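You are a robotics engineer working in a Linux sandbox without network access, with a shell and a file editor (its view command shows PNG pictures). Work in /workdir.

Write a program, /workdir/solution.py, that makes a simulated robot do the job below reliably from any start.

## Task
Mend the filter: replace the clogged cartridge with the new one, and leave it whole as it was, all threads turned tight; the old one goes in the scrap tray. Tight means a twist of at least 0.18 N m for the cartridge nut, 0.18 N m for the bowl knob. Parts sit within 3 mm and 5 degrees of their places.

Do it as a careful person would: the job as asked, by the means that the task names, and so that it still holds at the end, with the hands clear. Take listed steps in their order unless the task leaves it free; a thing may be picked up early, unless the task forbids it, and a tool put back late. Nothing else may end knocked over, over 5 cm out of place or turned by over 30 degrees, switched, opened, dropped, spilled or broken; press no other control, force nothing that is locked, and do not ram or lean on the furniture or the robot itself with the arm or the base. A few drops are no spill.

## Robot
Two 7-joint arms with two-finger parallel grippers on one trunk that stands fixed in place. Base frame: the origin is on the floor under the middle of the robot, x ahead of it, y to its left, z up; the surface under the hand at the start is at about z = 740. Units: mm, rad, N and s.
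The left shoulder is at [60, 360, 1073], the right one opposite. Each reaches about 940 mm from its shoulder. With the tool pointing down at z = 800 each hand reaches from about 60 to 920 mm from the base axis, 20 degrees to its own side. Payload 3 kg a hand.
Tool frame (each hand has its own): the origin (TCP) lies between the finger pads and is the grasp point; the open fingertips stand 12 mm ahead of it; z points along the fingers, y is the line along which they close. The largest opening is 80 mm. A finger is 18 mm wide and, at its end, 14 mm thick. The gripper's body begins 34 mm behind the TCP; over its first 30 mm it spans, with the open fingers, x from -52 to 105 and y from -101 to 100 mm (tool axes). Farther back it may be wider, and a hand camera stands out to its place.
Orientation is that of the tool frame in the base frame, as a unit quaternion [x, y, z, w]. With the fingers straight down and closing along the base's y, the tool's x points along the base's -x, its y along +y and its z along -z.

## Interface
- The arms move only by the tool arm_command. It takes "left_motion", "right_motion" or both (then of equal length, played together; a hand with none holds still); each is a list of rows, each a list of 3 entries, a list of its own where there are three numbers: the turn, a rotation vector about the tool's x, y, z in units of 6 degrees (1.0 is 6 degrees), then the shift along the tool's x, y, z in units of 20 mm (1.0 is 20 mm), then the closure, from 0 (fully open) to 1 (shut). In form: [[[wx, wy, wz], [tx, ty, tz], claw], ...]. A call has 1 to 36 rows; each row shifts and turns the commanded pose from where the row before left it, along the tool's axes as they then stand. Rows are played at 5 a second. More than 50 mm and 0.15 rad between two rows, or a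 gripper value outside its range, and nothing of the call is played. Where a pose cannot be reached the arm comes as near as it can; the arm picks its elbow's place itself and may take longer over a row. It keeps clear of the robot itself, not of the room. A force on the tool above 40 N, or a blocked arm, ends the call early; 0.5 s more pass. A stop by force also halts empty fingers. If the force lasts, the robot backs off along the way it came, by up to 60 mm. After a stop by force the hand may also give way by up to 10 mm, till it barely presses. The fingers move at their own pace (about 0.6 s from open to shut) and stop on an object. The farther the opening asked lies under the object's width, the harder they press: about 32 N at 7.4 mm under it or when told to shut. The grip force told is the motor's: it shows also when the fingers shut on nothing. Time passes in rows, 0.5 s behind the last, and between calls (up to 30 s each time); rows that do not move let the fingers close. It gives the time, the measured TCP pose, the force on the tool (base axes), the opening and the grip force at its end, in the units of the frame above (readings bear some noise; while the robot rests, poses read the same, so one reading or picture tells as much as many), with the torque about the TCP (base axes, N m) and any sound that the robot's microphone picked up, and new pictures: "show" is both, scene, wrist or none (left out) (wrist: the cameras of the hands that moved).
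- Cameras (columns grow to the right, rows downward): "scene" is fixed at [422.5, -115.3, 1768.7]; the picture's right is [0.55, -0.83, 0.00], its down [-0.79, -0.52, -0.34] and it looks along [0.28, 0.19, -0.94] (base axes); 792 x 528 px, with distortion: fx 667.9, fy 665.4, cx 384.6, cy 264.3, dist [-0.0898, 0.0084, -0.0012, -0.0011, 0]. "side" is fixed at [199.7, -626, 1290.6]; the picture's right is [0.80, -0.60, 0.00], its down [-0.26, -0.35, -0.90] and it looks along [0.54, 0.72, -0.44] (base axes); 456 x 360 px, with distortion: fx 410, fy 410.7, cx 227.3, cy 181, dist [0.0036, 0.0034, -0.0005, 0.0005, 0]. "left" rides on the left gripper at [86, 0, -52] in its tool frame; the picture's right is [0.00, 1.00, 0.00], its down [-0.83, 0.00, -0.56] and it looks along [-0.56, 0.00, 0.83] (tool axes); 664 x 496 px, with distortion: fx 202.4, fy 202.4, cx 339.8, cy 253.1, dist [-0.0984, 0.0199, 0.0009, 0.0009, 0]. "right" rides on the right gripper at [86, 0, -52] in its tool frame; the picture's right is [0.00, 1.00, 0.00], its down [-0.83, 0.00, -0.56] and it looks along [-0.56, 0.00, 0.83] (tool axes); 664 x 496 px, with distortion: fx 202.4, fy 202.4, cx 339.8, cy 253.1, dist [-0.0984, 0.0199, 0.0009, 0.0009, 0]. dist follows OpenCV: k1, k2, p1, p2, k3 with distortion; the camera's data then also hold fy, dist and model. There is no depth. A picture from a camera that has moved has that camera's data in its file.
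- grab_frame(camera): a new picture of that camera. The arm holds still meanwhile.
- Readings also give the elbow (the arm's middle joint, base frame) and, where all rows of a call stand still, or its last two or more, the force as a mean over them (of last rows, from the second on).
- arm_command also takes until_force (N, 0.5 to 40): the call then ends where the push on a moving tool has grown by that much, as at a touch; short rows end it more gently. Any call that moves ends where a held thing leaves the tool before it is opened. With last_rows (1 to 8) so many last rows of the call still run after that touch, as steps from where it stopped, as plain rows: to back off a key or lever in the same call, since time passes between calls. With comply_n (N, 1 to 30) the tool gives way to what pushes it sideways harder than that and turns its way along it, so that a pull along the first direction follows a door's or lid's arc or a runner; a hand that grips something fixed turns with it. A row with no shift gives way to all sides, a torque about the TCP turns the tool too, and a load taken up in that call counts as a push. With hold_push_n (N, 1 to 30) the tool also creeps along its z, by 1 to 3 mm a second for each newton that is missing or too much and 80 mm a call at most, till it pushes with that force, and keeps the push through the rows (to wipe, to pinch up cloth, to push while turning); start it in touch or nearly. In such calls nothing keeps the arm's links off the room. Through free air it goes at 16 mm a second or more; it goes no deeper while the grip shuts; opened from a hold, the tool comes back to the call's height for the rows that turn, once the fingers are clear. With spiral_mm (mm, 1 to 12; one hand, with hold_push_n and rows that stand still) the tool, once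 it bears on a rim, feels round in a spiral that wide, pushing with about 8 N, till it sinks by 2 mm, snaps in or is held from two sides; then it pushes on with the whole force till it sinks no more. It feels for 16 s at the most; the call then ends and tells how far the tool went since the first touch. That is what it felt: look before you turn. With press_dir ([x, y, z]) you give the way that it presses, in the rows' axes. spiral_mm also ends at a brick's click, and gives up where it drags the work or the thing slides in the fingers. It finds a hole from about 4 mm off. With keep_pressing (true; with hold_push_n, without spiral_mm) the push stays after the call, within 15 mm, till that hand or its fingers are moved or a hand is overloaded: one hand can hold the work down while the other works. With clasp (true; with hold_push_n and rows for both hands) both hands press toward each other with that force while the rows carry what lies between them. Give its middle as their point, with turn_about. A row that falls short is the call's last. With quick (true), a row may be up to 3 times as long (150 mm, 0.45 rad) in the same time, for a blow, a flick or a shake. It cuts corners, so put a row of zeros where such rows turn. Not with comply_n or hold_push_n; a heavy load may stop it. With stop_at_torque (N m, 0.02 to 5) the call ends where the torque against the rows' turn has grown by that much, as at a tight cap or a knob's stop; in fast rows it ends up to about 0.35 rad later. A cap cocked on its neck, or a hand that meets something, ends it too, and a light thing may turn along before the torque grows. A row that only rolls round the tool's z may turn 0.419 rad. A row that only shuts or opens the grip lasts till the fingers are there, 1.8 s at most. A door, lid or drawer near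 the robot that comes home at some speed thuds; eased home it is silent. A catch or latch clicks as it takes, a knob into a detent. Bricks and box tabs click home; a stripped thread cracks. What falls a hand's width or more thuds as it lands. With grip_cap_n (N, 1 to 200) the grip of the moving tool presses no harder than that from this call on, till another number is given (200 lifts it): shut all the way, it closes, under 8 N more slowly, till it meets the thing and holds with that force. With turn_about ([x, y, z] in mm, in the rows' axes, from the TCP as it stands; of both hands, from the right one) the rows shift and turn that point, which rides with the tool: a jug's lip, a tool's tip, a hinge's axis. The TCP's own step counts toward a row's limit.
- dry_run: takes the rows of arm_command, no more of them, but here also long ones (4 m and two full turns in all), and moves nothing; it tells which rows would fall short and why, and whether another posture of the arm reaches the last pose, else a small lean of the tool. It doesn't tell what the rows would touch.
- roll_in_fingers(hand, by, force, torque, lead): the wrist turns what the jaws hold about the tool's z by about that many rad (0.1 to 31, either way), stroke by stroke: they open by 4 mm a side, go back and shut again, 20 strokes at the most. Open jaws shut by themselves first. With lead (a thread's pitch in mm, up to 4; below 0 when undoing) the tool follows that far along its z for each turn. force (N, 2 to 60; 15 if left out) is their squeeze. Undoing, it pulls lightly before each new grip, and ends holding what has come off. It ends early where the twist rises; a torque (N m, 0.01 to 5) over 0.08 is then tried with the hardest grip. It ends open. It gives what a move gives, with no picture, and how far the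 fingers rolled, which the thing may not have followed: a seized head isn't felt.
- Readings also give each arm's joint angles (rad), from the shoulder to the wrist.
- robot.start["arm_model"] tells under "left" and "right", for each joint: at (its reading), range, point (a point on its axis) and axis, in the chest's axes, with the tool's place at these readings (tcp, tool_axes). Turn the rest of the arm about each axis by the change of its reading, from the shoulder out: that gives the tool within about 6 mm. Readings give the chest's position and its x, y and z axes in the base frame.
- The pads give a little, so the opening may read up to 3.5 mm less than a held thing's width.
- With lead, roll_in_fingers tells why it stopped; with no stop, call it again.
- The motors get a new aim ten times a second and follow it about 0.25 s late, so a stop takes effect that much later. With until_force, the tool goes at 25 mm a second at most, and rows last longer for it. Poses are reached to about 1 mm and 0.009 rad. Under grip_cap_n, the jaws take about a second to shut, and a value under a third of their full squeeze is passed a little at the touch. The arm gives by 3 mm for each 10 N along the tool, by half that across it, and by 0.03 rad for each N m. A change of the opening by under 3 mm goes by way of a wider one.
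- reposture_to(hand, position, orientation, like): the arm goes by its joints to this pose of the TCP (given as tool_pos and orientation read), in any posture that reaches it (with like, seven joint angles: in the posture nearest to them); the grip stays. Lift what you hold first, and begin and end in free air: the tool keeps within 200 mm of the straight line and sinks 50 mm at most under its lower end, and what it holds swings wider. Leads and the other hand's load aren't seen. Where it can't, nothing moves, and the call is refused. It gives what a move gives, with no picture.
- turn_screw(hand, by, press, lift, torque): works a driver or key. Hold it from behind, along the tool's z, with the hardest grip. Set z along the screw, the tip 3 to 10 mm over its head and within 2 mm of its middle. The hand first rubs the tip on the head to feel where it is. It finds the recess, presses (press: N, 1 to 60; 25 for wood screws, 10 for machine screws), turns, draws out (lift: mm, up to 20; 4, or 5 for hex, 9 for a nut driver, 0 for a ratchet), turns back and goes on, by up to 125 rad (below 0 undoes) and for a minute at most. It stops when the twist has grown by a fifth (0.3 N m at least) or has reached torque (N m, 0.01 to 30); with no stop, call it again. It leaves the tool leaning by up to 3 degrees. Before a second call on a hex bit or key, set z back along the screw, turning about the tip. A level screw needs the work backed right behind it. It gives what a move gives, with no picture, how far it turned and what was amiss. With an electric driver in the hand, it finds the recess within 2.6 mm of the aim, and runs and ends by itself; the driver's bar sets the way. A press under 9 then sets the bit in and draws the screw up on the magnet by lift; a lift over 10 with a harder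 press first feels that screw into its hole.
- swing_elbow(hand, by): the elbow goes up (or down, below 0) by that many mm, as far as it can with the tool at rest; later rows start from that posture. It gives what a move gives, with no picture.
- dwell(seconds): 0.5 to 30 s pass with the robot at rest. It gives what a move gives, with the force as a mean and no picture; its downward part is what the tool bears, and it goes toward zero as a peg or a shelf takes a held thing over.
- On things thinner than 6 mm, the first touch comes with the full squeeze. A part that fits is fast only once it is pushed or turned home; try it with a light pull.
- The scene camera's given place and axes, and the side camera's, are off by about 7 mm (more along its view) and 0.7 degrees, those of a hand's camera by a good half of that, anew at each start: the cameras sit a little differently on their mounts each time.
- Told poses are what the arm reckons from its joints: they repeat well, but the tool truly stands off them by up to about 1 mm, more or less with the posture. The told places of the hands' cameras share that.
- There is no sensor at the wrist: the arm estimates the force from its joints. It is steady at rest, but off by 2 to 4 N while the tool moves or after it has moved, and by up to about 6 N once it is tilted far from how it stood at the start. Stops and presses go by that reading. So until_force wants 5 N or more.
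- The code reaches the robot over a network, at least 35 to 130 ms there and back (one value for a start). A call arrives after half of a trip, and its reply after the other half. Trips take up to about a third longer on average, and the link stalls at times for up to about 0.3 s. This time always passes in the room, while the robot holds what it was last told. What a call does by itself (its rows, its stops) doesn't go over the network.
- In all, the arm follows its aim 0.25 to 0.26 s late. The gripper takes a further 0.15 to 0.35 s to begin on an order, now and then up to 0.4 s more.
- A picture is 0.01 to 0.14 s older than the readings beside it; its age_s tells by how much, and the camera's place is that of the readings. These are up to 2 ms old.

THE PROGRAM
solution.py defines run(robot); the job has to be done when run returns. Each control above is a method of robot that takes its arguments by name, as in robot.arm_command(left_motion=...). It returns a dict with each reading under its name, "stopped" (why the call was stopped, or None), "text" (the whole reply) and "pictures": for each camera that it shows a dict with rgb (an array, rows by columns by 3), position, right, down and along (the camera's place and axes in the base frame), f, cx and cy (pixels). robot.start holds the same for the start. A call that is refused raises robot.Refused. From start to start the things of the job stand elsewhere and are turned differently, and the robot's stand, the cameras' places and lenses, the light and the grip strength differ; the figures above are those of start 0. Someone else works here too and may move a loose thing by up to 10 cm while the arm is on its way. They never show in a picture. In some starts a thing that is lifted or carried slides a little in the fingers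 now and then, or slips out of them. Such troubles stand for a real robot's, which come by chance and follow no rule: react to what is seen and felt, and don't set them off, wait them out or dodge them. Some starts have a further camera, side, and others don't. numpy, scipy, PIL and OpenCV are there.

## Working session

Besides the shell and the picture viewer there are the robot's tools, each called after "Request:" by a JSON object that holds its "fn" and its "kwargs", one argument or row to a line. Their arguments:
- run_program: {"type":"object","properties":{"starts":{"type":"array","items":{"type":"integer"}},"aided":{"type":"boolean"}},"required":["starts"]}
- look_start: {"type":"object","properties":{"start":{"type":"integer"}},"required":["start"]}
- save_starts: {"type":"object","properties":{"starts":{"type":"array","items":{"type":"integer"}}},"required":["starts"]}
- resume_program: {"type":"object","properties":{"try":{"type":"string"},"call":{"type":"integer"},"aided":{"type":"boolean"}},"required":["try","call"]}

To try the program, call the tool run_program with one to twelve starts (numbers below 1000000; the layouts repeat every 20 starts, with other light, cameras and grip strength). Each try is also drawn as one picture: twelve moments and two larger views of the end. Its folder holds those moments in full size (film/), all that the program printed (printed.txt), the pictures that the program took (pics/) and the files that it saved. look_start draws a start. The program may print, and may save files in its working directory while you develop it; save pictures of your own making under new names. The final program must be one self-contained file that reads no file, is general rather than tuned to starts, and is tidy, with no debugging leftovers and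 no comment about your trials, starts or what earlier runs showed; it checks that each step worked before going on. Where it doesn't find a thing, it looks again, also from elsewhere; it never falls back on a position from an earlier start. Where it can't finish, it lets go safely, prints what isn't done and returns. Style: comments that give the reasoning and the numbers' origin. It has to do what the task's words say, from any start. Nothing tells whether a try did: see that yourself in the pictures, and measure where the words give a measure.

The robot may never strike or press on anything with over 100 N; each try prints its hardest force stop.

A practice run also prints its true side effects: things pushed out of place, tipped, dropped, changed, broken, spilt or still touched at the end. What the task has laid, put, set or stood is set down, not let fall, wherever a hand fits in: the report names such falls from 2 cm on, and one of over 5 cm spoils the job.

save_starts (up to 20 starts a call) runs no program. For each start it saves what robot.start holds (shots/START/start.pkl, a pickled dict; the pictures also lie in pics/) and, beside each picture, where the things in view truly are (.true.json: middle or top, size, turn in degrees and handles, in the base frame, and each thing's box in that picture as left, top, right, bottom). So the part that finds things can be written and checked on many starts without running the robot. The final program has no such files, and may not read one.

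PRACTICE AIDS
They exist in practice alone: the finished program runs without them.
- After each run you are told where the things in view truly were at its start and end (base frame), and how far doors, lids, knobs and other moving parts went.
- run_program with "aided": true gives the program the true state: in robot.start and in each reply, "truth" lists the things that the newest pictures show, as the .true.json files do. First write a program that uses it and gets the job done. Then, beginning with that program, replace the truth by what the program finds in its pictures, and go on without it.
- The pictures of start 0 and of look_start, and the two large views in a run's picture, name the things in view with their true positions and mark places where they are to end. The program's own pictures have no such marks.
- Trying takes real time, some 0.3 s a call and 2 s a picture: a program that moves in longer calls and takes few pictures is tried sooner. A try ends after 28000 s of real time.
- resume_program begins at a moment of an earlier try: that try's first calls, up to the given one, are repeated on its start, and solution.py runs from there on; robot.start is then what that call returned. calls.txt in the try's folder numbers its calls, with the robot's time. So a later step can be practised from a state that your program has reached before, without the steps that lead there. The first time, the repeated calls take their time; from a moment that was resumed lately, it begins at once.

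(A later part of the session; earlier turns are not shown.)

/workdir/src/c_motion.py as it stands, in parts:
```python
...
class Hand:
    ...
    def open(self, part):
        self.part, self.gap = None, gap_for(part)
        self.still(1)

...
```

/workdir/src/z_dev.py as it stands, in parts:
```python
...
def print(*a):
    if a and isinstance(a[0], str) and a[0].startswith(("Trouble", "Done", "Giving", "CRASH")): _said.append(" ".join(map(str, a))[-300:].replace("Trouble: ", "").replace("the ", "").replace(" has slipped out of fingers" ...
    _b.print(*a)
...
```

```bash
cd /workdir && sed -n 300,600p src/d_job.py; cat ed.py tr.sh slips.py dev.py
```

```text
        if self.on_stud(part) and not part.lean:
            tcp[2] = max(tcp[2], PALM_CLEAR)
        if hand.position[2] < tcp[2] + 7 or not hand.feel((tcp + 4 * UP, *stance), step=5):
            hand.feel((tcp, *stance), step=1.5, spare=3)
        if hand.position[2] > tcp[2] + 3:
            raise Trouble(f"the fingers met something on the way to the {part.name}")

    def grip(self, hand, part, stance):
        """Shut the fingers on a standing part, see where it is in them, and lift it over all."""
        self.reach_down(hand, part, stance)
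        hand.shut(part)
        seen, score = match(hand.look(), part, at(hand.position, self.feet[part][2]), 5)
        log("grip", part.name, seen, seen - self.feet[part], score)
        hand.part, hand.offset, hand.slant = part, (seen - hand.position) @ hand.axes, stance[1]
        if hand.pull(10):
            hand.open(part)
            raise Trouble(f"the {part.name} is stuck")
        hand.rise(hand.position[2] + OVER - hand.foot[2])
        self.track(self.check_hold(hand)[1])

    def pick_up(self, hand, part, leans):
        """Take a loose part that stands upright."""
        stance = self.stance(hand, part, self.feet[part] + part.hold * UP, leans)
        self.hover(hand, part, at(self.feet[part], OVER + 20), stance)
        view = hand.look()
        self.confirm(view, part, 14)
        self.track(view)
        stance = self.stance(hand, part, self.feet[part] + part.hold * UP, leans)
        for _ in range(4):
            self.hover(hand, part, self.over(part), stance)
            if self.confirm(hand.look(), part, 10) < 1.5:
                return self.grip(hand, part, stance)
        raise Trouble(f"the {part.name} does not keep still")

    def lower(self, hand, foot, stance):
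        """Lower the held part till it bears, at most to 10 mm under a place."""
        return hand.feel(self.carrying(hand, foot - 10 * UP, stance), spare=12.5)

    def let_go(self, hand, foot):
        part = hand.part
        hand.open(part)
        self.feet[part] = foot
        hand.rise(self.over(part)[2])

    def set_down(self, hand, spot):
        """Stand the held part on the bench or in the tray."""
        part = hand.part
        stance = self.stance(hand, part, spot + part.hold * UP, [hand.slant])
        self.travel(hand, self.carrying(hand, spot + 40 * UP, stance))
        self.check_hold(hand)
        if not self.lower(hand, spot, stance):
            raise Trouble(f"the {part.name} finds nothing to stand on")
        self.let_go(hand, at(hand.foot, spot[2]))
        self.confirm(hand.look(), part, 8)

    def put_aside(self, hand, put=None):
        """Set the held part down on the first free spot that the hand can reach."""
        for spot in self.free_spots(hand):
            with suppress(OutOfReach):
                return (put or self.set_down)(hand, spot)
        raise Trouble(f"there is no room to put the {hand.part.name} down")

    def tip_down(self, hand, spot):
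        """Let go of a part that is held askew, as low over the bench as the hand can come."""
        part, tcp = hand.part, at(spot, BENCH + headroom(hand.slant))
        stance = self.stance(hand, part, tcp, [hand.slant])
        self.travel(hand, (at(spot, BENCH + part.height + 30), *stance))
        hand.feel((tcp, *stance))
        self.let_go(hand, spot)

    def stand_up(self, part):
        """Turn a fallen part upright, or as far that way as the hand can lean over the bench."""
        hand, axis = self.right, self.fallen[part]
        tilt, heading = math.acos(np.clip(axis[2], -1, 1)), math.atan2(axis[1], axis[0])
        hold = part.height / 2 if part in (NEW, OLD) else part.hold      # an end may touch the tray
        tcp = self.feet[part] + hold * axis
        tcp[2] = max(tcp[2], BENCH + headroom(0.7))
        # The pads close across its axis.  More lean raises a top that points
        # to the camera's side, less lean one that points away from it.
        costs, slants = {}, {}
        for yaw, lean in hand.stances(tcp, LEANS):
            along = math.cos(yaw - heading) if tilt < 3 else -1
            if part in (NEW, OLD):      # either end will do for its top
                along = -abs(along)
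            askew = lean - math.copysign(tilt, along)
            if abs(along) > 0.98 and part.extent(askew, hold) < PALM:
                slants[yaw, lean] = slant = np.clip(askew, -0.4, 1.0)
                costs[yaw, lean] = 50 * (1 - abs(along)) - 4 * abs(slant - lean) + abs(slant)
        stance = self.choose(hand, part, tcp, costs)
        self.hover(hand, part, tcp + (part.radius + 25) * UP, stance)
        self.reach_down(hand, part, stance, tcp)
        hand.shut(part)
        hand.part, hand.slant = part, slants[stance]
        hand.offset = -hold * UP @ facing(0, hand.slant)
        del self.fallen[part]
        hand.rise(OVER + part.hold)
        self.put_aside(hand, self.tip_down)
        self.search(part)

    def bring_near(self, part):
        """Move a part, with either hand and in any grip, to where the right hand has room for it."""
        for hand in (self.right, self.left):
            with suppress(OutOfReach):
                self.pick_up(hand, part, LEANS)
                return self.put_aside(hand)
        raise Trouble(f"neither hand has room or reach for the {part.name}")

    def unscrew(self, hand, part):
        """Undo a thread, two turns at a time, and leave the part resting on the thread's start."""
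        risen = self.feet[part][2] - part.seat
        for _ in range(8):
            self.reach_down(hand, part, (hand.yaw, 0))
            rolled, why = hand.roll(by=-2 * math.tau, force=30, torque=0.7, lead=-PITCH)
            risen -= rolled / math.tau * PITCH
            # The wrist's light pull does not always tell that the part is free.
            free = "still held" in why or risen > part.thread + PITCH
            self.feet[part] = at(self.stud, part.seat + (part.thread if free else min(risen, part.thread)))
            if "still held" in why:
                hand.feel((self.feet[part] + (part.hold - 3) * UP, hand.yaw, 0), step=2, spare=6)
            if free:
                return hand.open(part)
        raise Trouble(f"the {part.name} does not come off its thread")

    def lift_off(self, hand, part):
        """Take the topmost part off the stud."""
        stance = self.stance(hand, part, self.feet[part] + part.hold * UP, [part.lean])
        self.hover(hand, part, self.over(part), stance)
        self.feet[part] = at(self.stud, part.seat + np.clip(self.height_on_stud(part), 0, part.thread))
        if part.thread:
            self.unscrew(hand, part)
            hand.go((at(self.stud, hand.position[2] + 4), *stance))
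        self.grip(hand, part, stance)

    def take(self, part):
        """Get a part into the right hand, from wherever it is, in the grip for the stud."""
        for _ in range(TRIES):
            if self.on_stud(part):
                return self.lift_off(self.right, part)
            if part in self.fallen:
                self.stand_up(part)
                continue
            with suppress(OutOfReach):
                return self.pick_up(self.right, part, [part.lean])
            self.bring_near(part)
        raise Trouble(f"the {part.name} cannot be gripped")

    def slip_on(self, hand):
        """Lower the held part over the stud, on to its seat or the start of its thread."""
        part = hand.part
        home = at(self.stud, part.seat + part.thread)
        stance = self.stance(hand, part, home + part.hold * UP, [hand.slant])
        for _ in range(3):
            self.travel(hand, self.carrying(hand, at(home, STUD_TIP + 15), stance))
            if abs(self.check_hold(hand)[0]) > 0.1:
                raise Trouble(f"the {part.name} has tilted in the fingers")
            hand.go(self.carrying(hand, at(home, STUD_TIP + 10), stance))
            self.lower(hand, home, stance)
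            if hand.foot[2] > home[2] + 2:
                hand.still(2, hold_push_n=8, spiral_mm=4, press_dir=(-UP @ hand.axes).tolist())
                self.lower(hand, at(hand.foot, home[2]), stance)
            self.check_hold(hand)
            if hand.foot[2] < home[2] + 2.5:
                return self.let_go(hand, home)
            hand.rise(hand.position[2] + STUD_TIP + 15 - hand.foot[2], step=8)
        raise Trouble(f"the {part.name} does not go down over the stud")

    def run_down(self, hand, part):
        """Screw a part down its thread; True if it is then seen on its seat."""
        turns, why = 0.0, ""
        while not why and turns < part.thread / PITCH + 3:
            self.reach_down(hand, part, (hand.yaw, 0))
            rolled, why = hand.roll(by=2.5 * math.tau, force=25, torque=0.3, lead=PITCH)
            turns += rolled / math.tau
            self.feet[part] = at(self.stud, part.seat + max(part.thread - turns * PITCH, 0))
        log("turns", part.name, turns, why)
        self.hover(hand, part, self.over(part), (hand.bearing(self.stud), 0))
        return self.height_on_stud(part) < 2

    def tighten(self, hand, part):
        """Turn a seated part on till it is firm; gives the twist that it bore."""
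        self.feet[part] = at(self.stud, part.seat)
        stance = hand.bearing(self.stud), 0
        self.hover(hand, part, self.over(part), stance)
        self.reach_down(hand, part, stance)

        def step():
            """The twist reads true only at rest, so the hand turns by steps."""
            hand.go((hand.aim, hand.yaw - 0.04, 0))
            return hand.twist

        slack = np.mean([step() for _ in range(6)])
        hand.shut(part)
        twists = [0.0, 0.0]
        # The flats slip by every 0.5 rad, so a longer turn would bring no more.
        while len(twists) < 18 and np.mean(twists[-2:]) < FIRM:
            twists.append(step() - slack)
        log("twists", part.name, slack, np.round(twists, 2))
        hand.open(part)
        hand.rise(self.over(part)[2])
        return np.convolve(twists, [0.5, 0.5]).max()

    # ---- the steps

    def take_off(self, part):
        self.take(part)
        self.put_aside(self.right)

    def scrap(self, part):
        if self.in_tray(part):
            return
        hand = self.right
        self.take(part)
        # From 100 mm short of the tray, the camera sees all of it past the cartridge.
        yaw, lean = self.stance(hand, part, at(self.tray, TRAY_FLOOR + part.hold), [hand.slant])
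        self.travel(hand, (at(self.tray, OVER + part.hold) + 100 * level(yaw), yaw, lean))
        rim = find_tray(hand.look())
        log("tray", rim is not None and rim.mean(0), self.tray)
        if rim is not None:
            self.rim = rim
        self.set_down(hand, at(self.tray, TRAY_FLOOR))
        self.track(self.look_at(self.tray))
        if not self.in_tray(part):
            raise Trouble(f"the {part.name} stands beside the tray")

    def put_on(self, part):
        hand = self.right
        if self.on_stud(part):
            stance = self.stance(hand, part, self.feet[part] + part.hold * UP, [part.lean])
            self.hover(hand, part, self.over(part), stance)
        else:
            self.take(part)
            self.slip_on(hand)
        if self.height_on_stud(part) > part.thread + 2.5 or part.thread and not self.run_down(hand, part):
            self.lift_off(hand, part)
            raise Trouble(f"the {part.name} did not go down to its seat")
        if part.thread and not any(self.tighten(hand, part) > TIGHT + 0.07 for _ in range(3)):
            raise Trouble(f"the {part.name} does not get tight")

    def empty_hands(self, part):
        for hand in (self.left, self.right):
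            if hand.part:
                self.put_aside(hand)
            elif hand.gap < gap_for(part):
                hand.open(part)

    def persist(self, step, part):
        """Do a step; after a failure, see where the part now is and go on from there."""
        for attempt in range(TRIES):
            try:
                if attempt:
                    self.empty_hands(part)
                    self.search(part)
                return step(part)
            except (Trouble, self.robot.Refused) as trouble:
                print("Trouble:", trouble)
        raise Trouble(f"{TRIES} tries with the {part.name} have failed")

    def withdraw(self):
        """Lower whatever is still held till it bears, let go, and draw the hands back."""
        for hand in (self.left, self.right):
            with suppress(Trouble, self.robot.Refused):
                if hand.part:
                    self.put_aside(hand)
            with suppress(Trouble, self.robot.Refused):
                if hand.part:
                    self.lower(hand, at(hand.foot, BENCH), (hand.yaw, hand.lean))
            with suppress(Trouble, self.robot.Refused):
                hand.open(NEW)
                self.rest(hand)


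def run(robot):
    job = Job(robot)
    steps = [(job.take_off, KNOB), (job.take_off, BOWL), (job.take_off, NUT), (job.scrap, OLD),
             (job.put_on, NEW), (job.put_on, NUT), (job.put_on, BOWL), (job.put_on, KNOB)]
    try:
        job.survey()
        job.measure_filter()
        while steps:
            job.persist(*steps[0])
            del steps[0]
        print("Done: the new cartridge is in, the filter is closed and tight, the old one is in the tray.")
    except (Trouble, robot.Refused) as trouble:
        print(f"Giving up: {trouble}.  Not done:",
              ", ".join(f"{step.__name__.replace('_', ' ')} the {part.name}" for step, part in steps))
    job.withdraw()
def edit(p,*pairs):
    s=open(p).read()
    for a,b in pairs:
        if isinstance(a,tuple):
            i=s.index(a[0]); j=s.index(a[1],i+1) if a[1] else len(s); s=s[:i]+b+s[j:]
        else:
            assert a in s,a; s=s.replace(a,b)
    open(p,'w').write(s)
#!/bin/bash
# tr.sh run pattern before after max
grep -v -E '^[0-9]+ grab_frame' runs/$1/printed.txt | sed -E 's/ arm_ / /; s/ Mz \S+//; s/\(right hand\)//; s/; the commanded pose is now the measured one//; s/ +/ /g; s/\.0([],])/\1/g; s/\(None, 0, array\(\[0., 0., 1.\]\)\)//g; s/array//g' | grep -E -m${5:-1} -B${3:-5} -A${4:-5} "$2" | cut -c1-${W:-230}
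import re,sys,glob
for run in sorted(glob.glob('runs/'+sys.argv[1]+'*')):
    L=open(run+'/printed.txt').read().split('\n')
    for i,l in enumerate(L):
        m=re.match(r'Trouble: the (.*) has slipped',l)
        if not m: continue
        ps=[re.search(r'^(\d+) \[.*? [lr] p (\[.*?\]).* op (\S+)',x) for x in L[max(0,i-14):i]]
        ps=[f'{p[1]}{p[2]}{p[3]}' for p in ps if p][-3:]
        T=lambda xs:[t[0] for x in xs if 'T:' in x for t in [re.search(r'(?<='+m[1]+r' )\[.*?\] yaw \S+ tilt \S+',x)] if t]
        b=T(L[:i]); a=T(L[i:i+12])
        print(run[5:],m[1],*ps,'|',b[-2:],a[-1:], 'LEFT' if 'left the tool' in ''.join(L[i-3:i]) else '')
import pickle,json,glob,time,sys,os
exec(open('/workdir/src/a_head.py').read()+open('/workdir/src/b_vision.py').read())
np.set_printoptions(precision=2,suppress=True,linewidth=170)
def log(*a): pass
def pic(f):
    d={k:(np.array(v) if isinstance(v,list) else v) for k,v in json.load(open(f[:-4]+'.json')).items()}
    d['rgb']=cv2.imread(f)[:,:,::-1].copy(); return d
def pics(run,cam='right'): return sorted(glob.glob(f'/workdir/runs/{run}/pics/*_{cam}.png'))
def zoom(v,p,c,size=300,tilt=np.eye(3),label=''):
    uv=v.project(outline(p,(v.eye-c)@tilt)[0]@tilt.T+c); lo=uv.min(0); hi=uv.max(0); sz=max(hi-lo)*1.5+10; sc=size/sz; o=(lo+hi)/2-sz/2
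    im=cv2.warpAffine(np.clip(v.rgb,0,255).astype('u1')[:,:,::-1],np.array([[sc,0,-o[0]*sc],[0,sc,-o[1]*sc]]),(size,size),flags=cv2.INTER_CUBIC)
    for u in (uv-o)*sc if not os.environ.get("PLAIN") else []: cv2.circle(im,tuple(np.round(u).astype(int)),1,(0,255,0),-1)
    cv2.putText(im,label,(3,14),0,0.45,(0,255,255),1)
    return im
def sheet(ims,cols,out='/workdir/v/a.png'):
    while len(ims)%cols: ims.append(ims[0]*0)
    cv2.imwrite(out,np.vstack([np.hstack(ims[i:i+cols]) for i in range(0,len(ims),cols)]))
```

Request:
{"fn": "run_program", "kwargs": {
  "starts": [108,109,110,111,112,113,114,115,116,117,118,119]
}}

```text
start 108: the program ran to its end; ended at 1191 s after 304 calls; force stops 0; side effects: none; picture: runs/018_start108/film.png
truly, at the start (base frame, mm): new cartridge middle [698.0, 46.0, 766.0], turned -52.0 degrees; filter bowl middle [750.0, -80.0, 818.0], turned -90.0 degrees; cartridge nut middle [750.0, -80.0, 830.0], turned -90.0 degrees; bowl knob middle [750.0, -80.0, 879.0], turned -90.0 degrees; clogged cartridge middle [750.0, -80.0, 796.0], turned -90.0 degrees; scrap tray top [755.0, -360.0, 744.0], turned -90.0 degrees; scrap tray middle [755.0, -360.0, 757.0], turned -90.0 degrees
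truly, at the end (base frame, mm): new cartridge middle [750.0, -79.0, 796.0], turned -52.0 degrees; filter bowl middle [750.0, -80.0, 818.0], turned -91.0 degrees; cartridge nut middle [750.0, -80.0, 830.0], turned -74.0 degrees; bowl knob middle [750.0, -80.0, 879.0], turned 109.0 degrees; clogged cartridge middle [755.0, -358.0, 770.0], turned -112.0 degrees; scrap tray top [755.0, -360.0, 744.0], turned -90.0 degrees
                                                                                                                                                                                                                                                                                                                                                                                                                                                                                                                                                                                                                                                                                                                                                                                                                                                                                                                                                                                                                                                                                                                                                                                                                                                                                                                                                                                                                                                                                                                                                                                                                                                                                                                                                                                                                                                                                                                                                                                                                                                      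                                                                                                                                                                                                                                                                                                                                                                                                                                                                                                                                cpu 61 | DONE

start 109: the program ran to its end; ended at 1139 s after 281 calls; force stops 0; side effects: none; picture: runs/018_start109/film.png
truly, at the start (base frame, mm): new cartridge middle [515.0, 290.0, 766.0], turned -89.0 degrees; filter bowl middle [550.0, 70.0, 818.0], turned -90.0 degrees; cartridge nut middle [550.0, 70.0, 830.0], turned -90.0 degrees; bowl knob middle [550.0, 70.0, 879.0], turned -90.0 degrees; clogged cartridge middle [550.0, 70.0, 796.0], turned -90.0 degrees; scrap tray top [555.0, -210.0, 744.0], turned -90.0 degrees; scrap tray middle [555.0, -210.0, 757.0], turned -90.0 degrees
truly, at the end (base frame, mm): new cartridge middle [550.0, 71.0, 796.0], turned -114.0 degrees; filter bowl middle [551.0, 71.0, 818.0], turned -96.0 degrees; cartridge nut middle [550.0, 70.0, 830.0], turned 141.0 degrees; bowl knob middle [550.0, 70.0, 879.0], turned 136.0 degrees; clogged cartridge middle [554.0, -209.0, 770.0], turned -114.0 degrees; scrap tray top [555.0, -210.0, 744.0], turned -90.0 degrees; scrap tray middle [555.0, -210.0, 757.0], turned -90.0 degrees
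                                                                                                                                                                                                                                                                                                                                                                                                                                                                                                                                                                                                                                                                                                                                                                                                                                                                                                                                                                                                                                                                                                                                                                                                                                                                                                                                                                                                                                                                                                                                                                                                                                                                                                                                                                                                                                                                                                                                                                                                                                                                                                                                                                                                                                                                                                                                                                                                                                                                                                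                                                                                      cpu 51 | DONE

start 110: the program ran to its end; ended at 1384 s after 390 calls; force stops 0; side effects: none; picture: runs/018_start110/film.png
truly, at the start (base frame, mm): new cartridge middle [595.0, 359.0, 766.0], turned 100.0 degrees; filter bowl middle [650.0, 20.0, 818.0], turned -90.0 degrees; cartridge nut middle [650.0, 20.0, 830.0], turned -90.0 degrees; bowl knob middle [650.0, 20.0, 879.0], turned -90.0 degrees; clogged cartridge middle [650.0, 20.0, 796.0], turned -90.0 degrees; scrap tray top [655.0, -260.0, 744.0], turned -90.0 degrees; scrap tray middle [655.0, -260.0, 757.0], turned -90.0 degrees
truly, at the end (base frame, mm): new cartridge middle [650.0, 19.0, 796.0], turned 109.0 degrees; filter bowl middle [650.0, 20.0, 818.0], turned -90.0 degrees; cartridge nut middle [650.0, 20.0, 830.0], turned -109.0 degrees; bowl knob middle [650.0, 20.0, 879.0], turned -178.0 degrees; clogged cartridge middle [654.0, -258.0, 770.0], turned -113.0 degrees; scrap tray top [655.0, -260.0, 744.0], turned -90.0 degrees; scrap tray middle [655.0, -260.0, 757.0], turned -90.0 degrees
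                                                                                                                                                                                                                                                                                                                                                                                                                                                                                                                                                                                                                                                                                                                                                                                                                                                                                                                                                                                                                                                                                                                                                                                                                                                                                                                                                                                                                                                                                                                                                                                                                                                                                                                                                                                                                                                                                                                                                                                                                                                                                                                                                                                                                                                                                                                                                                                                                                                                                                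                                              cpu 86 | bowl knob did not go down to its seat | DONE

start 111: the program ran to its end; ended at 1143 s after 285 calls; force stops 0; side effects: none; picture: runs/018_start111/film.png
truly, at the start (base frame, mm): new cartridge middle [498.0, 187.0, 766.0], turned -42.0 degrees; filter bowl middle [600.0, 20.0, 818.0], turned -90.0 degrees; cartridge nut middle [600.0, 20.0, 830.0], turned -90.0 degrees; bowl knob middle [600.0, 20.0, 879.0], turned -90.0 degrees; clogged cartridge middle [600.0, 20.0, 796.0], turned -90.0 degrees; scrap tray top [605.0, -260.0, 744.0], turned -90.0 degrees; scrap tray middle [605.0, -260.0, 757.0], turned -90.0 degrees; filter leaflet middle [860.0, -26.0, 873.0], turned -78.0 degrees
truly, at the end (base frame, mm): new cartridge middle [600.0, 21.0, 796.0], turned -86.0 degrees; filter bowl middle [601.0, 20.0, 818.0], turned -90.0 degrees; cartridge nut middle [600.0, 20.0, 830.0], turned -40.0 degrees; bowl knob middle [600.0, 20.0, 879.0], turned 133.0 degrees; clogged cartridge middle [605.0, -261.0, 770.0], turned -115.0 degrees; scrap tray top [605.0, -260.0, 744.0], turned -90.0 degrees; scrap tray middle [605.0, -260.0, 757.0], turned -90.0 degrees
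                                                                                                                                                                                                                                                                                                                                                                                                                                                                                                                                                                                                                                                                                                                                                                                                                                                                                                                                                                                                                                                                                                                                                                                                                                                                                                                                                                                                                                                                                                                                                                                                                                                                                                                                                                                                                                                                                                                                                                                                                                                                                                                                                                                                                                                                                                                                                                                                                                                                                                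                                                                                      cpu 51 | DONE

start 112: the program ran to its end; ended at 1137 s after 309 calls; force stops 0; side effects: none; picture: runs/018_start112/film.png
truly, at the start (base frame, mm): new cartridge middle [649.0, 86.0, 766.0], turned 129.0 degrees; filter bowl middle [550.0, -30.0, 818.0], turned -90.0 degrees; cartridge nut middle [550.0, -30.0, 830.0], turned -90.0 degrees; bowl knob middle [550.0, -30.0, 879.0], turned -90.0 degrees; clogged cartridge middle [550.0, -30.0, 796.0], turned -90.0 degrees; scrap tray top [555.0, -310.0, 744.0], turned -90.0 degrees; scrap tray middle [555.0, -310.0, 757.0], turned -90.0 degrees
truly, at the end (base frame, mm): new cartridge middle [550.0, -29.0, 796.0], turned 126.0 degrees; filter bowl middle [550.0, -30.0, 818.0], turned -87.0 degrees; cartridge nut middle [550.0, -30.0, 830.0], turned 144.0 degrees; bowl knob middle [550.0, -30.0, 879.0], turned 136.0 degrees; clogged cartridge middle [555.0, -307.0, 770.0], turned -118.0 degrees; scrap tray top [555.0, -310.0, 744.0], turned -90.0 degrees; scrap tray middle [555.0, -310.0, 757.0], turned -90.0 degrees
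                                                                                                                                                                                                                                                                                                                                                                                                                                                                                                                                                                                                                                                                                                                                                                                                                                                                                                                                                                                                                                                                                                                                                                                                                                                                                                                                                                                                                                                                                                                                                                                                                                                                                                                                                                                                                                                                                                                                                                                                                                                                                                                                                                                                                                                                                                                                                                                                                                                                                                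                                                                   cpu 59 | filter bowl slip | DONE

start 113: the program ran to its end; ended at 7 s after 4 calls; force stops 0; side effects: none; picture: runs/018_start113/film.png
truly, at the start (base frame, mm): new cartridge middle [462.0, -31.0, 766.0], turned 83.0 degrees; filter bowl middle [550.0, -80.0, 818.0], turned -90.0 degrees; cartridge nut middle [550.0, -80.0, 830.0], turned -90.0 degrees; bowl knob middle [550.0, -80.0, 879.0], turned -90.0 degrees; clogged cartridge middle [550.0, -80.0, 796.0], turned -90.0 degrees; scrap tray top [555.0, -360.0, 744.0], turned -90.0 degrees; scrap tray middle [555.0, -360.0, 757.0], turned -90.0 degrees
truly, at the end (base frame, mm): new cartridge middle [462.0, -31.0, 766.0], turned 83.0 degrees; filter bowl middle [550.0, -80.0, 818.0], turned -90.0 degrees; cartridge nut middle [550.0, -80.0, 830.0], turned -90.0 degrees; bowl knob middle [550.0, -80.0, 879.0], turned -90.0 degrees; clogged cartridge middle [550.0, -80.0, 796.0], turned -90.0 degrees; scrap tray top [555.0, -360.0, 744.0], turned -90.0 degrees; scrap tray middle [555.0, -360.0, 757.0], turned -90.0 degrees
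                                                                                                                                                                                                                                                                                                                                                                                                                                                                                                                                                                                                                                                                                                                                                                                                                                                                                                                                                                                                                                                                                                                                                                                                                                                                                                                                                                                                                                                                                                                                                                                                                                                                                                                                                                                                                                                                                                                                                                                                                                                                                                                                                                                                                                                                                                                                                        cpu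 0 | Giving up: left hand was stopped on its way.  Not done: take off bowl knob, take off filter bowl, take off cartridge nut, scrap clogged cartridge, put on new cartridge, put on cartridge nut, put on filter bowl, put on bowl knob

start 114: the program ran to its end; ended at 1251 s after 305 calls; force stops 0; side effects: none; picture: runs/018_start114/film.png
truly, at the start (base frame, mm): new cartridge middle [688.0, 51.0, 766.0], turned -127.0 degrees; filter bowl middle [650.0, -80.0, 818.0], turned -90.0 degrees; cartridge nut middle [650.0, -80.0, 830.0], turned -90.0 degrees; bowl knob middle [650.0, -80.0, 879.0], turned -90.0 degrees; clogged cartridge middle [650.0, -80.0, 796.0], turned -90.0 degrees; scrap tray top [655.0, -360.0, 744.0], turned -90.0 degrees; scrap tray middle [655.0, -360.0, 757.0], turned -90.0 degrees
truly, at the end (base frame, mm): new cartridge middle [649.0, -80.0, 796.0], turned -164.0 degrees; filter bowl middle [650.0, -80.0, 818.0], turned -90.0 degrees; cartridge nut middle [650.0, -80.0, 830.0], turned 114.0 degrees; bowl knob middle [650.0, -80.0, 879.0], turned 120.0 degrees; clogged cartridge middle [657.0, -357.0, 770.0], turned -115.0 degrees; scrap tray top [655.0, -360.0, 744.0], turned -90.0 degrees; scrap tray middle [655.0, -360.0, 757.0], turned -90.0 degrees
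                                                                                                                                                                                                                                                                                                                                                                                                                                                                                                                                                                                                                                                                                                                                                                                                                                                                                                                                                                                                                                                                                                                                                                                                                                                                                                                                                                                                                                                                                                                                                                                                                                                                                                                                                                                                                                                                                                                                                                                                                                                                                                                                                                                                                                                                                                                                                                                                                                                                                                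                                                                 cpu 54 | cartridge nut slip | DONE

start 115: the program ran to its end; ended at 1285 s after 340 calls; force stops 0; side effects: none; picture: runs/018_start115/film.png
truly, at the start (base frame, mm): new cartridge middle [455.0, 135.0, 766.0], turned -71.0 degrees; filter bowl middle [550.0, 20.0, 818.0], turned -90.0 degrees; cartridge nut middle [550.0, 20.0, 830.0], turned -90.0 degrees; bowl knob middle [550.0, 20.0, 879.0], turned -90.0 degrees; clogged cartridge middle [550.0, 20.0, 796.0], turned -90.0 degrees; scrap tray top [555.0, -260.0, 744.0], turned -90.0 degrees; scrap tray middle [555.0, -260.0, 757.0], turned -90.0 degrees; filter leaflet middle [891.0, 132.0, 873.0], turned -95.0 degrees
truly, at the end (base frame, mm): new cartridge middle [550.0, 21.0, 796.0], turned -119.0 degrees; filter bowl middle [551.0, 21.0, 818.0], turned -90.0 degrees; cartridge nut middle [550.0, 20.0, 830.0], turned -72.0 degrees; bowl knob middle [550.0, 20.0, 879.0], turned 135.0 degrees; clogged cartridge middle [555.0, -258.0, 770.0], turned -116.0 degrees; scrap tray top [555.0, -260.0, 744.0], turned -90.0 degrees; scrap tray middle [555.0, -260.0, 757.0], turned -90.0 degrees
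                                                                                                                                                                                                                                                                                                                                                                                                                                                                                                                                                                                                                                                                                                                                                                                                                                                                                                                                                                                                                                                                                                                                                                                                                                                                                                                                                                                                                                                                                                                                                                                                                                                                                                                                                                                                                                                                                                                                                                                                                                                                                                                                                                                                                                                                                                                                                                                                                                                                                                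                                                                 cpu 58 | cartridge nut slip | DONE

start 116: the program ran to its end; ended at 1316 s after 313 calls; force stops 0; side effects: none; picture: runs/018_start116/film.png
truly, at the start (base frame, mm): new cartridge middle [694.0, 176.0, 766.0], turned -62.0 degrees; filter bowl middle [750.0, -80.0, 818.0], turned -90.0 degrees; cartridge nut middle [750.0, -80.0, 830.0], turned -90.0 degrees; bowl knob middle [750.0, -80.0, 879.0], turned -90.0 degrees; clogged cartridge middle [750.0, -80.0, 796.0], turned -90.0 degrees; scrap tray top [755.0, -360.0, 744.0], turned -90.0 degrees
truly, at the end (base frame, mm): new cartridge middle [750.0, -79.0, 796.0], turned -74.0 degrees; filter bowl middle [750.0, -80.0, 818.0], turned -91.0 degrees; cartridge nut middle [750.0, -80.0, 830.0], turned 106.0 degrees; bowl knob middle [750.0, -80.0, 879.0], turned 109.0 degrees; clogged cartridge middle [757.0, -359.0, 770.0], turned -118.0 degrees; scrap tray top [755.0, -360.0, 744.0], turned -90.0 degrees
                                                                                                                                                                                                                                                                                                                                                                                                                                                                                                                                                                                                                                                                                                                                                                                                                                                                                                                                                                                                                                                                                                                                                                                                                                                                                                                                                        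                                                                                                                                                                                                                                                                                                                                                                                                                                                                                                                                                                                                                                                                                                                                                                                                                                                                                                                                                                                                                                                                                                                                                                                                         cpu 59 | cartridge nut slip | DONE

start 117: the program ran to its end; ended at 1394 s after 612 calls; force stops 0; side effects: none; picture: runs/018_start117/film.png
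truly, at the start (base frame, mm): new cartridge middle [738.0, 132.0, 766.0], turned 106.0 degrees; filter bowl middle [700.0, 20.0, 818.0], turned -90.0 degrees; cartridge nut middle [700.0, 20.0, 830.0], turned -90.0 degrees; bowl knob middle [700.0, 20.0, 879.0], turned -90.0 degrees; clogged cartridge middle [700.0, 20.0, 796.0], turned -90.0 degrees; scrap tray top [705.0, -260.0, 744.0], turned -90.0 degrees; scrap tray middle [705.0, -260.0, 757.0], turned -90.0 degrees
truly, at the end (base frame, mm): new cartridge middle [700.0, 21.0, 796.0], turned 80.0 degrees; filter bowl middle [701.0, 21.0, 818.0], turned -94.0 degrees; cartridge nut middle [700.0, 20.0, 830.0], turned 114.0 degrees; bowl knob middle [700.0, 20.0, 879.0], turned 122.0 degrees; clogged cartridge middle [704.0, -259.0, 770.0], turned -112.0 degrees; scrap tray top [705.0, -260.0, 744.0], turned -90.0 degrees
                                                                                                                                                                                                                                                                                                                                                                                                                                                                                                                                                                                                                                                                                                                                                                                                                                                                                                                                                                                                                                                                                                                                                                                                                                                                                                                                                                                                                                                                                                                                                     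                                                                                                                                                                                                                                                                                                                                                                                                                                                                                                                                                                                                                                                                                                                                                                                                                                                                                 cpu 130 | new cartridge is not where it stood | new cartridge finds nothing to stand on | new cartridge finds nothing to stand on | new cartridge slip | DONE

start 118: the program ran to its end; ended at 1351 s after 316 calls; force stops 1, the hardest at 40 N; side effects: none; picture: runs/018_start118/film.png
truly, at the start (base frame, mm): new cartridge middle [551.0, 126.0, 766.0], turned 43.0 degrees; filter bowl middle [700.0, 70.0, 818.0], turned -90.0 degrees; cartridge nut middle [700.0, 70.0, 830.0], turned -90.0 degrees; bowl knob middle [700.0, 70.0, 879.0], turned -90.0 degrees; clogged cartridge middle [700.0, 70.0, 796.0], turned -90.0 degrees; scrap tray top [705.0, -210.0, 744.0], turned -90.0 degrees; scrap tray middle [705.0, -210.0, 757.0], turned -90.0 degrees
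truly, at the end (base frame, mm): new cartridge middle [699.0, 71.0, 796.0], turned 38.0 degrees; filter bowl middle [699.0, 70.0, 818.0], turned -90.0 degrees; cartridge nut middle [700.0, 70.0, 830.0], turned -24.0 degrees; bowl knob middle [700.0, 70.0, 879.0], turned 120.0 degrees; clogged cartridge middle [705.0, -208.0, 770.0], turned -111.0 degrees; scrap tray top [705.0, -210.0, 744.0], turned -90.0 degrees
                                                                                                                                                                                                                                                                                                                                                                                                                                                                                                                                                                                                                                                                                                                                                                                                                                                                                                                                                                                                                                                                                                                                                                                                                                                                                                                                                                                                                                                                                                                                                                                                                                                                                                                                                                                                                                                                                                                                                                                                                                                           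                                                                                                                                                                                                                                                                                                                                                                                                                                                                                                  cpu 55 | cartridge nut is stuck | DONE

start 119: the program ran to its end; ended at 1252 s after 308 calls; force stops 0; side effects: none; picture: runs/018_start119/film.png
truly, at the start (base frame, mm): new cartridge middle [756.0, 216.0, 766.0], turned -157.0 degrees; filter bowl middle [700.0, 20.0, 818.0], turned -90.0 degrees; cartridge nut middle [700.0, 20.0, 830.0], turned -90.0 degrees; bowl knob middle [700.0, 20.0, 879.0], turned -90.0 degrees; clogged cartridge middle [700.0, 20.0, 796.0], turned -90.0 degrees; scrap tray top [705.0, -260.0, 744.0], turned -90.0 degrees; scrap tray middle [705.0, -260.0, 757.0], turned -90.0 degrees
truly, at the end (base frame, mm): new cartridge middle [700.0, 21.0, 796.0], turned -155.0 degrees; filter bowl middle [700.0, 20.0, 818.0], turned -90.0 degrees; cartridge nut middle [700.0, 20.0, 830.0], turned -176.0 degrees; bowl knob middle [700.0, 20.0, 879.0], turned 112.0 degrees; clogged cartridge middle [703.0, -258.0, 770.0], turned -117.0 degrees; scrap tray top [705.0, -260.0, 744.0], turned -90.0 degrees
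                                                                                                                                                                                                                                                                                                                                                                                                                                                                                                                                                                                                                                                                                                                                                                                                                                                                                                                                                                                                                                                                                                                                                                                                                                                                                                                                                                                                                                                                                                                                                                                                                                                                                                                                                                                                                                                                                                                                                                                                                                                                                                                                                                                                                                                                                                                                                                                                                                                                                                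                                                                                      cpu 69 | DONE
```

```bash
cd /workdir; cut -c1-600 runs/018_start113/printed.txt; cat runs/018_start113/calls.txt | cut -c1-400; ls runs/018_start113 runs/018_start113/pics
```

```text
1 [3.7] arm_ [10] l p [362.5, 309.0, 1040.0] yl 0.00 0.000 F [-0.5, 1.2, -2.1] Mz 0.24 op 80.0 0.1 q [-0.1, 1.1, 0.3] el [-89, 419, 1357] the left forearm leant on something, up to 25 N | stops so far: 1 | stopped in row 10 (left hand): the arm was blocked; the commanded pose is now the measured one
Giving up: the left hand was stopped on its way.  Not done: take off the bowl knob, take off the filter bowl, take off the cartridge nut, scrap the clogged cartridge, put on the new cartridge, put on the cartridge nut, put on the filter bowl, put on the bowl knob
2 [4.5] arm_ [1] l p [362.4, 308.6, 1040.2] yl 0.00 0.000 F [-0.7, 0.3, -1.6] Mz 0.18 op 80.0 0.0 q [-0.1, 1.1, 0.3] el [-89, 419, 1357] stops so far: 1
3 [5.3] arm_ [1] r p [476.8, -403.4, 1134.9] yl -0.00 0.000 F [2.5, 0.8, -0.4] Mz 0.1 op 80.0 0.1 q [-0.0, 1.2, -0.1] el [2, -356, 1394] stops so far: 1
4 [7.3] arm_ [7] r p [359.8, -320.0, 1040.8] yl -0.00 -0.002 F [2.2, 1.1, 0.3] Mz 0.04 op 80.0 0.0 q [0.1, 1.1, 0.1] el [-105, -354, 1355] stops so far: 1
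                                                                                                                                                                                                                                                                                                                                                                                                                                                                                                                                                                                                                        
1 3.7 s arm_command
2 4.5 s arm_command
3 5.3 s arm_command
4 7.3 s arm_command
runs/018_start113:
calls.txt
film
film.png
pics
printed.txt
solution.py

runs/018_start113/pics:
000_left.json
000_left.png
000_right.json
000_right.png
000_scene.json
000_scene.png
000_side.json
000_side.png
```

View /workdir/runs/018_start113/film.png

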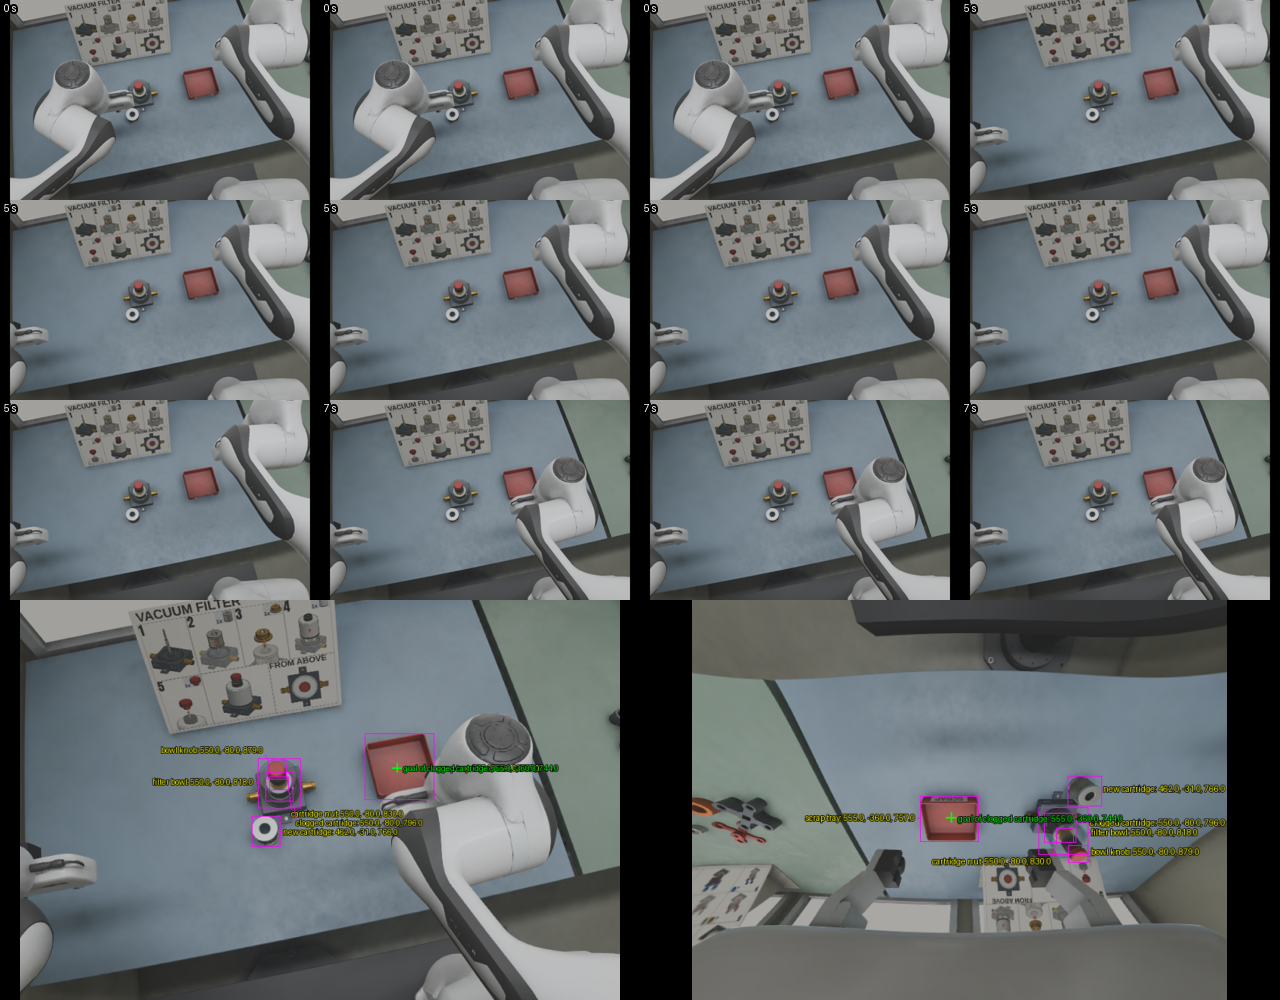

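```bash
cd /workdir; for r in runs/01[58]_* runs/01[34]_*; do echo -n "$r "; grep -m1 -E '^1 \[' $r/printed.txt | grep -oE 'p \[[^]]*\]|el \[[^]]*\].*' | tr '\n' ' '; echo -n " maxel "; grep -E ' l p ' $r/printed.txt | grep -oE 'el \[[^]]*\]' | awk -F, '{print $2}' | sort -n | tail -1; done; ls shots | head -50; python3 - <<'E'
import pickle,glob,json
for f in sorted(glob.glob('/workdir/shots/*/start.pkl'),key=lambda s:int(s.split('/')[-2])):
    s=pickle.load(open(f,'rb'))
    t=[x for j in glob.glob(f[:-9]+'pics/*.true.json') for x in (json.load(open(j)) if isinstance(json.load(open(j)),list) else json.load(open(j)).get('things',[])) if x['name']=='bowl knob']
    print(f.split('/')[-2],t and t[0].get('centre'),s['left_tool_pos'],s['left_elbow'],s['left_joint angles'],'|',s['right_tool_pos'],s['right_elbow'])
print(s['arm_model']['left'])
E
```

```text
runs/015_start1 p [360.4, 319.9, 1039.4] el [-101, 382, 1356]   maxel  382
runs/015_start10 p [360.4, 320.0, 1040.5] el [-102, 377, 1356]   maxel  377
runs/015_start11 p [360.5, 319.7, 1039.4] el [-102, 376, 1356]   maxel  376
runs/015_start13 p [360.0, 319.5, 1039.3] el [-94, 425, 1354]   maxel  425
runs/015_start14 p [360.0, 319.6, 1038.8] el [-99, 399, 1356]   maxel  399
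runs/015_start15 p [360.3, 320.4, 1039.3] el [-102, 377, 1356]   maxel  377
runs/015_start16 p [360.5, 319.9, 1039.5] el [-97, 407, 1355]   maxel  407
runs/015_start17 p [360.7, 319.7, 1039.5] el [-101, 376, 1357]   maxel  376
runs/015_start18 p [360.2, 319.8, 1039.0] el [-102, 376, 1356]   maxel  376
runs/015_start19 p [359.5, 320.2, 1039.7] el [-103, 370, 1356]   maxel  374
runs/015_start6 p [360.0, 320.0, 1039.5] el [-102, 382, 1356]   maxel  390
runs/015_start9 p [359.7, 319.7, 1039.5] el [-103, 371, 1356]   maxel  371
runs/018_start108 p [359.6, 319.5, 1039.8] el [-100, 399, 1355]   maxel  399
runs/018_start109 p [360.3, 320.1, 1039.2] el [-103, 366, 1356]   maxel  366
runs/018_start110 p [359.9, 320.5, 1039.6] el [-103, 372, 1356]   maxel  372
runs/018_start111 p [359.1, 319.7, 1039.3] el [-104, 374, 1355]   maxel  374
runs/018_start112 p [359.0, 319.4, 1039.6] el [-102, 384, 1355]   maxel  384
runs/018_start113 p [362.5, 309.0, 1040.0] el [-89, 419, 1357] the left forearm leant on something, up to 25 N | stops so far: 1 | stopped in row 10 (left hand): the arm was blocked; the commanded pose is now the measured one  maxel  419
runs/018_start114 p [359.7, 319.1, 1040.5] el [-99, 399, 1355]   maxel  399
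runs/018_start115 p [360.7, 319.0, 1040.4] el [-101, 382, 1356]   maxel  382
runs/018_start116 p [359.9, 319.9, 1039.5] el [-100, 398, 1355]   maxel  398
runs/018_start117 p [360.6, 319.7, 1039.1] el [-102, 375, 1356]   maxel  376
runs/018_start118 p [359.1, 319.7, 1039.6] el [-103, 374, 1356]   maxel  374
runs/018_start119 p [359.7, 319.1, 1038.5] el [-102, 374, 1356]   maxel  380
runs/013_start10 p [360.3, 350.1, 1039.9]  maxel runs/013_start12 p [360.4, 350.0, 1040.0]  maxel runs/013_start13 p [360.0, 349.9, 1039.5]  maxel runs/013_start18 p [359.8, 349.5, 1039.4]  maxel runs/013_start2 p [359.1, 349.9, 1039.9]  maxel runs/013_start3 p [359.7, 350.1, 1039.5]  maxel runs/013_start4 p [360.1, 349.5, 1038.8]  maxel runs/013_start5 p [360.1, 350.1, 1039.0]  maxel runs/013_start6 p [360.3, 350.0, 1038.9]  maxel runs/013_start7 p [359.7, 349.9, 1040.2]  maxel runs/013_start8 p [360.0, 350.0, 1039.7]  maxel runs/013_start9 p [360.2, 350.1, 1039.6]  maxel runs/014_start0 p [359.6, 320.4, 1039.7] el [-103.0, 376.0, 1356.1]   maxel  379.1
runs/014_start1 p [360.4, 320.0, 1039.3] el [-101.1, 382.1, 1356.0]   maxel  382.1
runs/014_start10 p [361.2, 320.1, 1040.4] el [-101.2, 377.0, 1355.9]   maxel  377.0
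runs/014_start12 p [359.9, 320.4, 1040.0] el [-100.1, 393.9, 1354.9]   maxel  393.9
runs/014_start13 p [360.1, 319.9, 1039.6] el [-93.9, 424.2, 1354.0]   maxel  424.2
runs/014_start17 p [360.3, 319.8, 1040.1] el [-101.9, 376.1, 1355.8]   maxel  376.1
runs/014_start18 p [360.5, 320.1, 1039.9] el [-102.0, 376.2, 1356.2]   maxel  376.2
runs/014_start19 p [359.5, 320.2, 1039.6] el [-103.0, 370.0, 1355.8]   maxel  371.0
runs/014_start2 p [359.3, 320.5, 1040.4] el [-102.9, 383.1, 1354.9]   maxel  383.1
runs/014_start5 p [359.6, 320.4, 1040.2] el [-100.1, 397.1, 1356.0]   maxel  397.1
runs/014_start7 p [360.1, 319.6, 1040.2] el [-101.0, 384.0, 1356.0]   maxel  384.0
runs/014_start9 p [360.2, 319.9, 1039.2] el [-103.0, 371.1, 1356.0]   maxel  371.1
0
1
10
11
12
13
14
15
16
17
18
19
2
3
4
5
6
7
8
9
0 [700.0, 20.0, 879.0] [609.2, 278.1, 1080.4] [145.9, 347.1, 1387.9] [0.112, 0.016, 0.038, 2.025, 0.0, 1.101, 0.148] | [656.7, -226.6, 1072.4] [198.1, -333.0, 1367.9]
1 [650.0, -80.0, 879.0] [639.9, 205.8, 1156.2] [176.0, 331.0, 1377.0] [0.192, 0.12, 0.072, 1.696, -0.007, 1.325, 0.267] | [517.8, -315.6, 1072.8] [58.0, -355.1, 1400.0]
2 [650.0, -80.0, 879.0] [604.9, 200.7, 1079.4] [155.1, 332.9, 1384.1] [0.197, 0.052, 0.089, 1.981, -0.005, 1.108, 0.288] | [532.8, -307.2, 1132.1] [58.9, -354.1, 1400.1]
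3 [650.0, -80.0, 879.0] [636.2, 139.5, 1074.4] [197.0, 312.1, 1365.0] [0.297, 0.206, 0.075, 1.792, -0.016, 1.145, 0.379] | [504.8, -265.9, 1074.0] [51.1, -354.0, 1399.0]
4 [600.0, -30.0, 879.0] [645.5, 213.3, 1127.8] [181.9, 332.0, 1375.1] [0.18, 0.138, 0.072, 1.747, -0.01, 1.257, 0.255] | [569.9, -231.5, 1092.0] [115.2, -344.0, 1394.9]
5 [700.0, -80.0, 879.0] [620.1, 102.9, 1083.7] [192.1, 304.0, 1366.7] [0.346, 0.199, 0.091, 1.778, -0.019, 1.164, 0.443] | [531.2, -373.7, 1149.6] [52.9, -361.0, 1400.1]
6 [750.0, 20.0, 879.0] [617.9, 202.2, 1106.8] [161.0, 333.1, 1382.3] [0.194, 0.072, 0.084, 1.887, -0.005, 1.183, 0.279] | [590.6, -284.2, 1082.8] [128.1, -349.9, 1391.9]
7 [700.0, -80.0, 879.0] [629.3, 189.3, 1144.8] [170.2, 329.1, 1379.1] [0.211, 0.103, 0.086, 1.747, -0.009, 1.292, 0.298] | [522.4, -252.1, 1159.0] [54.0, -352.9, 1398.9]
8 [750.0, -80.0, 879.0] [568.2, 133.6, 1161.4] [130.0, 328.0, 1391.1] [0.332, -0.019, 0.087, 1.859, 0.0, 1.304, 0.417] | [550.7, -379.6, 1139.1] [74.0, -361.9, 1399.0]
9 [550.0, 70.0, 879.0] [626.9, 281.8, 1098.0] [158.9, 346.9, 1384.1] [0.079, 0.056, 0.061, 1.93, -0.003, 1.157, 0.141] | [558.6, -204.2, 1097.6] [109.1, -342.0, 1394.9]
10 [650.0, 20.0, 879.0] [480.0, 220.8, 1130.7] [23.0, 355.0, 1397.0] [0.166, -0.363, 0.138, 2.295, 0.052, 1.206, 0.278] | [489.7, -171.4, 1087.9] [59.0, -349.0, 1398.9]
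11 [600.0, 20.0, 879.0] [579.9, 210.2, 1147.0] [119.1, 341.0, 1394.0] [0.15, -0.065, 0.127, 1.948, 0.009, 1.258, 0.274] | [511.8, -193.2, 1128.8] [63.0, -349.1, 1399.1]
12 [550.0, -30.0, 879.0] [537.4, 167.5, 1159.4] [91.1, 343.1, 1398.0] [0.284, -0.148, 0.093, 2.011, 0.016, 1.278, 0.372] | [603.4, -340.6, 1139.6] [125.9, -358.1, 1393.0]
13 [550.0, -80.0, 879.0] [406.3, 57.8, 1067.6] [51.0, 349.8, 1399.2] [0.553, -0.26, 0.157, 2.363, 0.047, 1.037, 0.681] | [464.8, -352.4, 1105.8] [-6.9, -365.0, 1393.1]
14 [650.0, -80.0, 879.0] [620.3, 97.6, 1136.9] [187.1, 305.1, 1368.9] [0.358, 0.183, 0.089, 1.663, -0.016, 1.295, 0.449] | [567.7, -365.5, 1105.8] [96.0, -360.0, 1398.0]
15 [550.0, 20.0, 879.0] [568.3, 251.6, 1078.3] [113.0, 347.1, 1395.0] [0.134, -0.087, 0.075, 2.154, 0.007, 1.075, 0.206] | [489.1, -175.6, 1147.1] [43.1, -349.0, 1399.0]
16 [750.0, -80.0, 879.0] [506.4, 110.8, 1133.9] [87.9, 339.0, 1398.1] [0.407, -0.15, 0.096, 2.079, 0.016, 1.213, 0.496] | [552.8, -262.7, 1171.2] [81.1, -351.1, 1399.1]
17 [700.0, 20.0, 879.0] [482.2, 227.9, 1162.3] [20.0, 355.2, 1397.0] [0.152, -0.372, 0.131, 2.222, 0.049, 1.29, 0.262] | [580.7, -231.8, 1131.6] [117.0, -344.2, 1393.9]
18 [700.0, 70.0, 879.0] [623.9, 218.7, 1071.2] [171.0, 334.9, 1379.1] [0.148, 0.101, 0.099, 1.943, -0.01, 1.1, 0.251] | [604.3, -286.8, 1149.2] [129.0, -350.0, 1392.0]
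19 [700.0, 20.0, 879.0] [495.0, 227.2, 1101.8] [41.0, 349.1, 1399.1] [0.122, -0.305, 0.162, 2.316, 0.054, 1.127, 0.253] | [517.8, -268.2, 1070.3] [64.0, -351.1, 1399.1]
{'at': [0.12147, -0.30613, 0.16232, 2.31675, 0.05393, 1.12766, 0.25307], 'range': [[-2.86234, 2.86234], [-1.72788, 1.72788], [-2.86234, 2.86234], [0.10472, 3.03687], [-2.86234, 2.86234], [-0.57596, 3.12414], [-3.64774, 2.07694]], 'point': [[60.0, 360.0, 0.0], [60.0, 360.0, 0.0], [-34.5, 371.5, 301.3], [40.9, 348.9, 325.8], [409.8, 248.8, 235.7], [409.8, 248.8, 235.7], [495.1, 226.8, 128.7]], 'axis': [[0.0, 0.0, -1.0], [0.1211, 0.9926, 0.0], [0.2992, -0.0365, -0.9535], [0.2725, 0.9609, 0.0487], [-0.8747, 0.2263, 0.4286], [0.2505, 0.9681, -0.0001], [-0.0001, 0.0001, 1.0]], 'slides': [False, False, False, False, False, False, False], 'tcp': [495.1, 226.8, 28.7], 'tool_axes': [[-1.0, 0.0, -0.0001], [0.0, 1.0, -0.0001], [0.0001, -0.0001, -1.0]]}
```

```bash
cd /workdir && grep -l -i "leant" runs/*/printed.txt; grep -h -i -o ".\{30\}leant on.\{40\}" runs/01[5-8]*/printed.txt
```

```text
runs/013_start10/printed.txt
runs/013_start13/printed.txt
runs/014_start18/printed.txt
runs/018_start113/printed.txt
, 419, 1357] the left forearm leant on something, up to 25 N | stops so far: 1
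```

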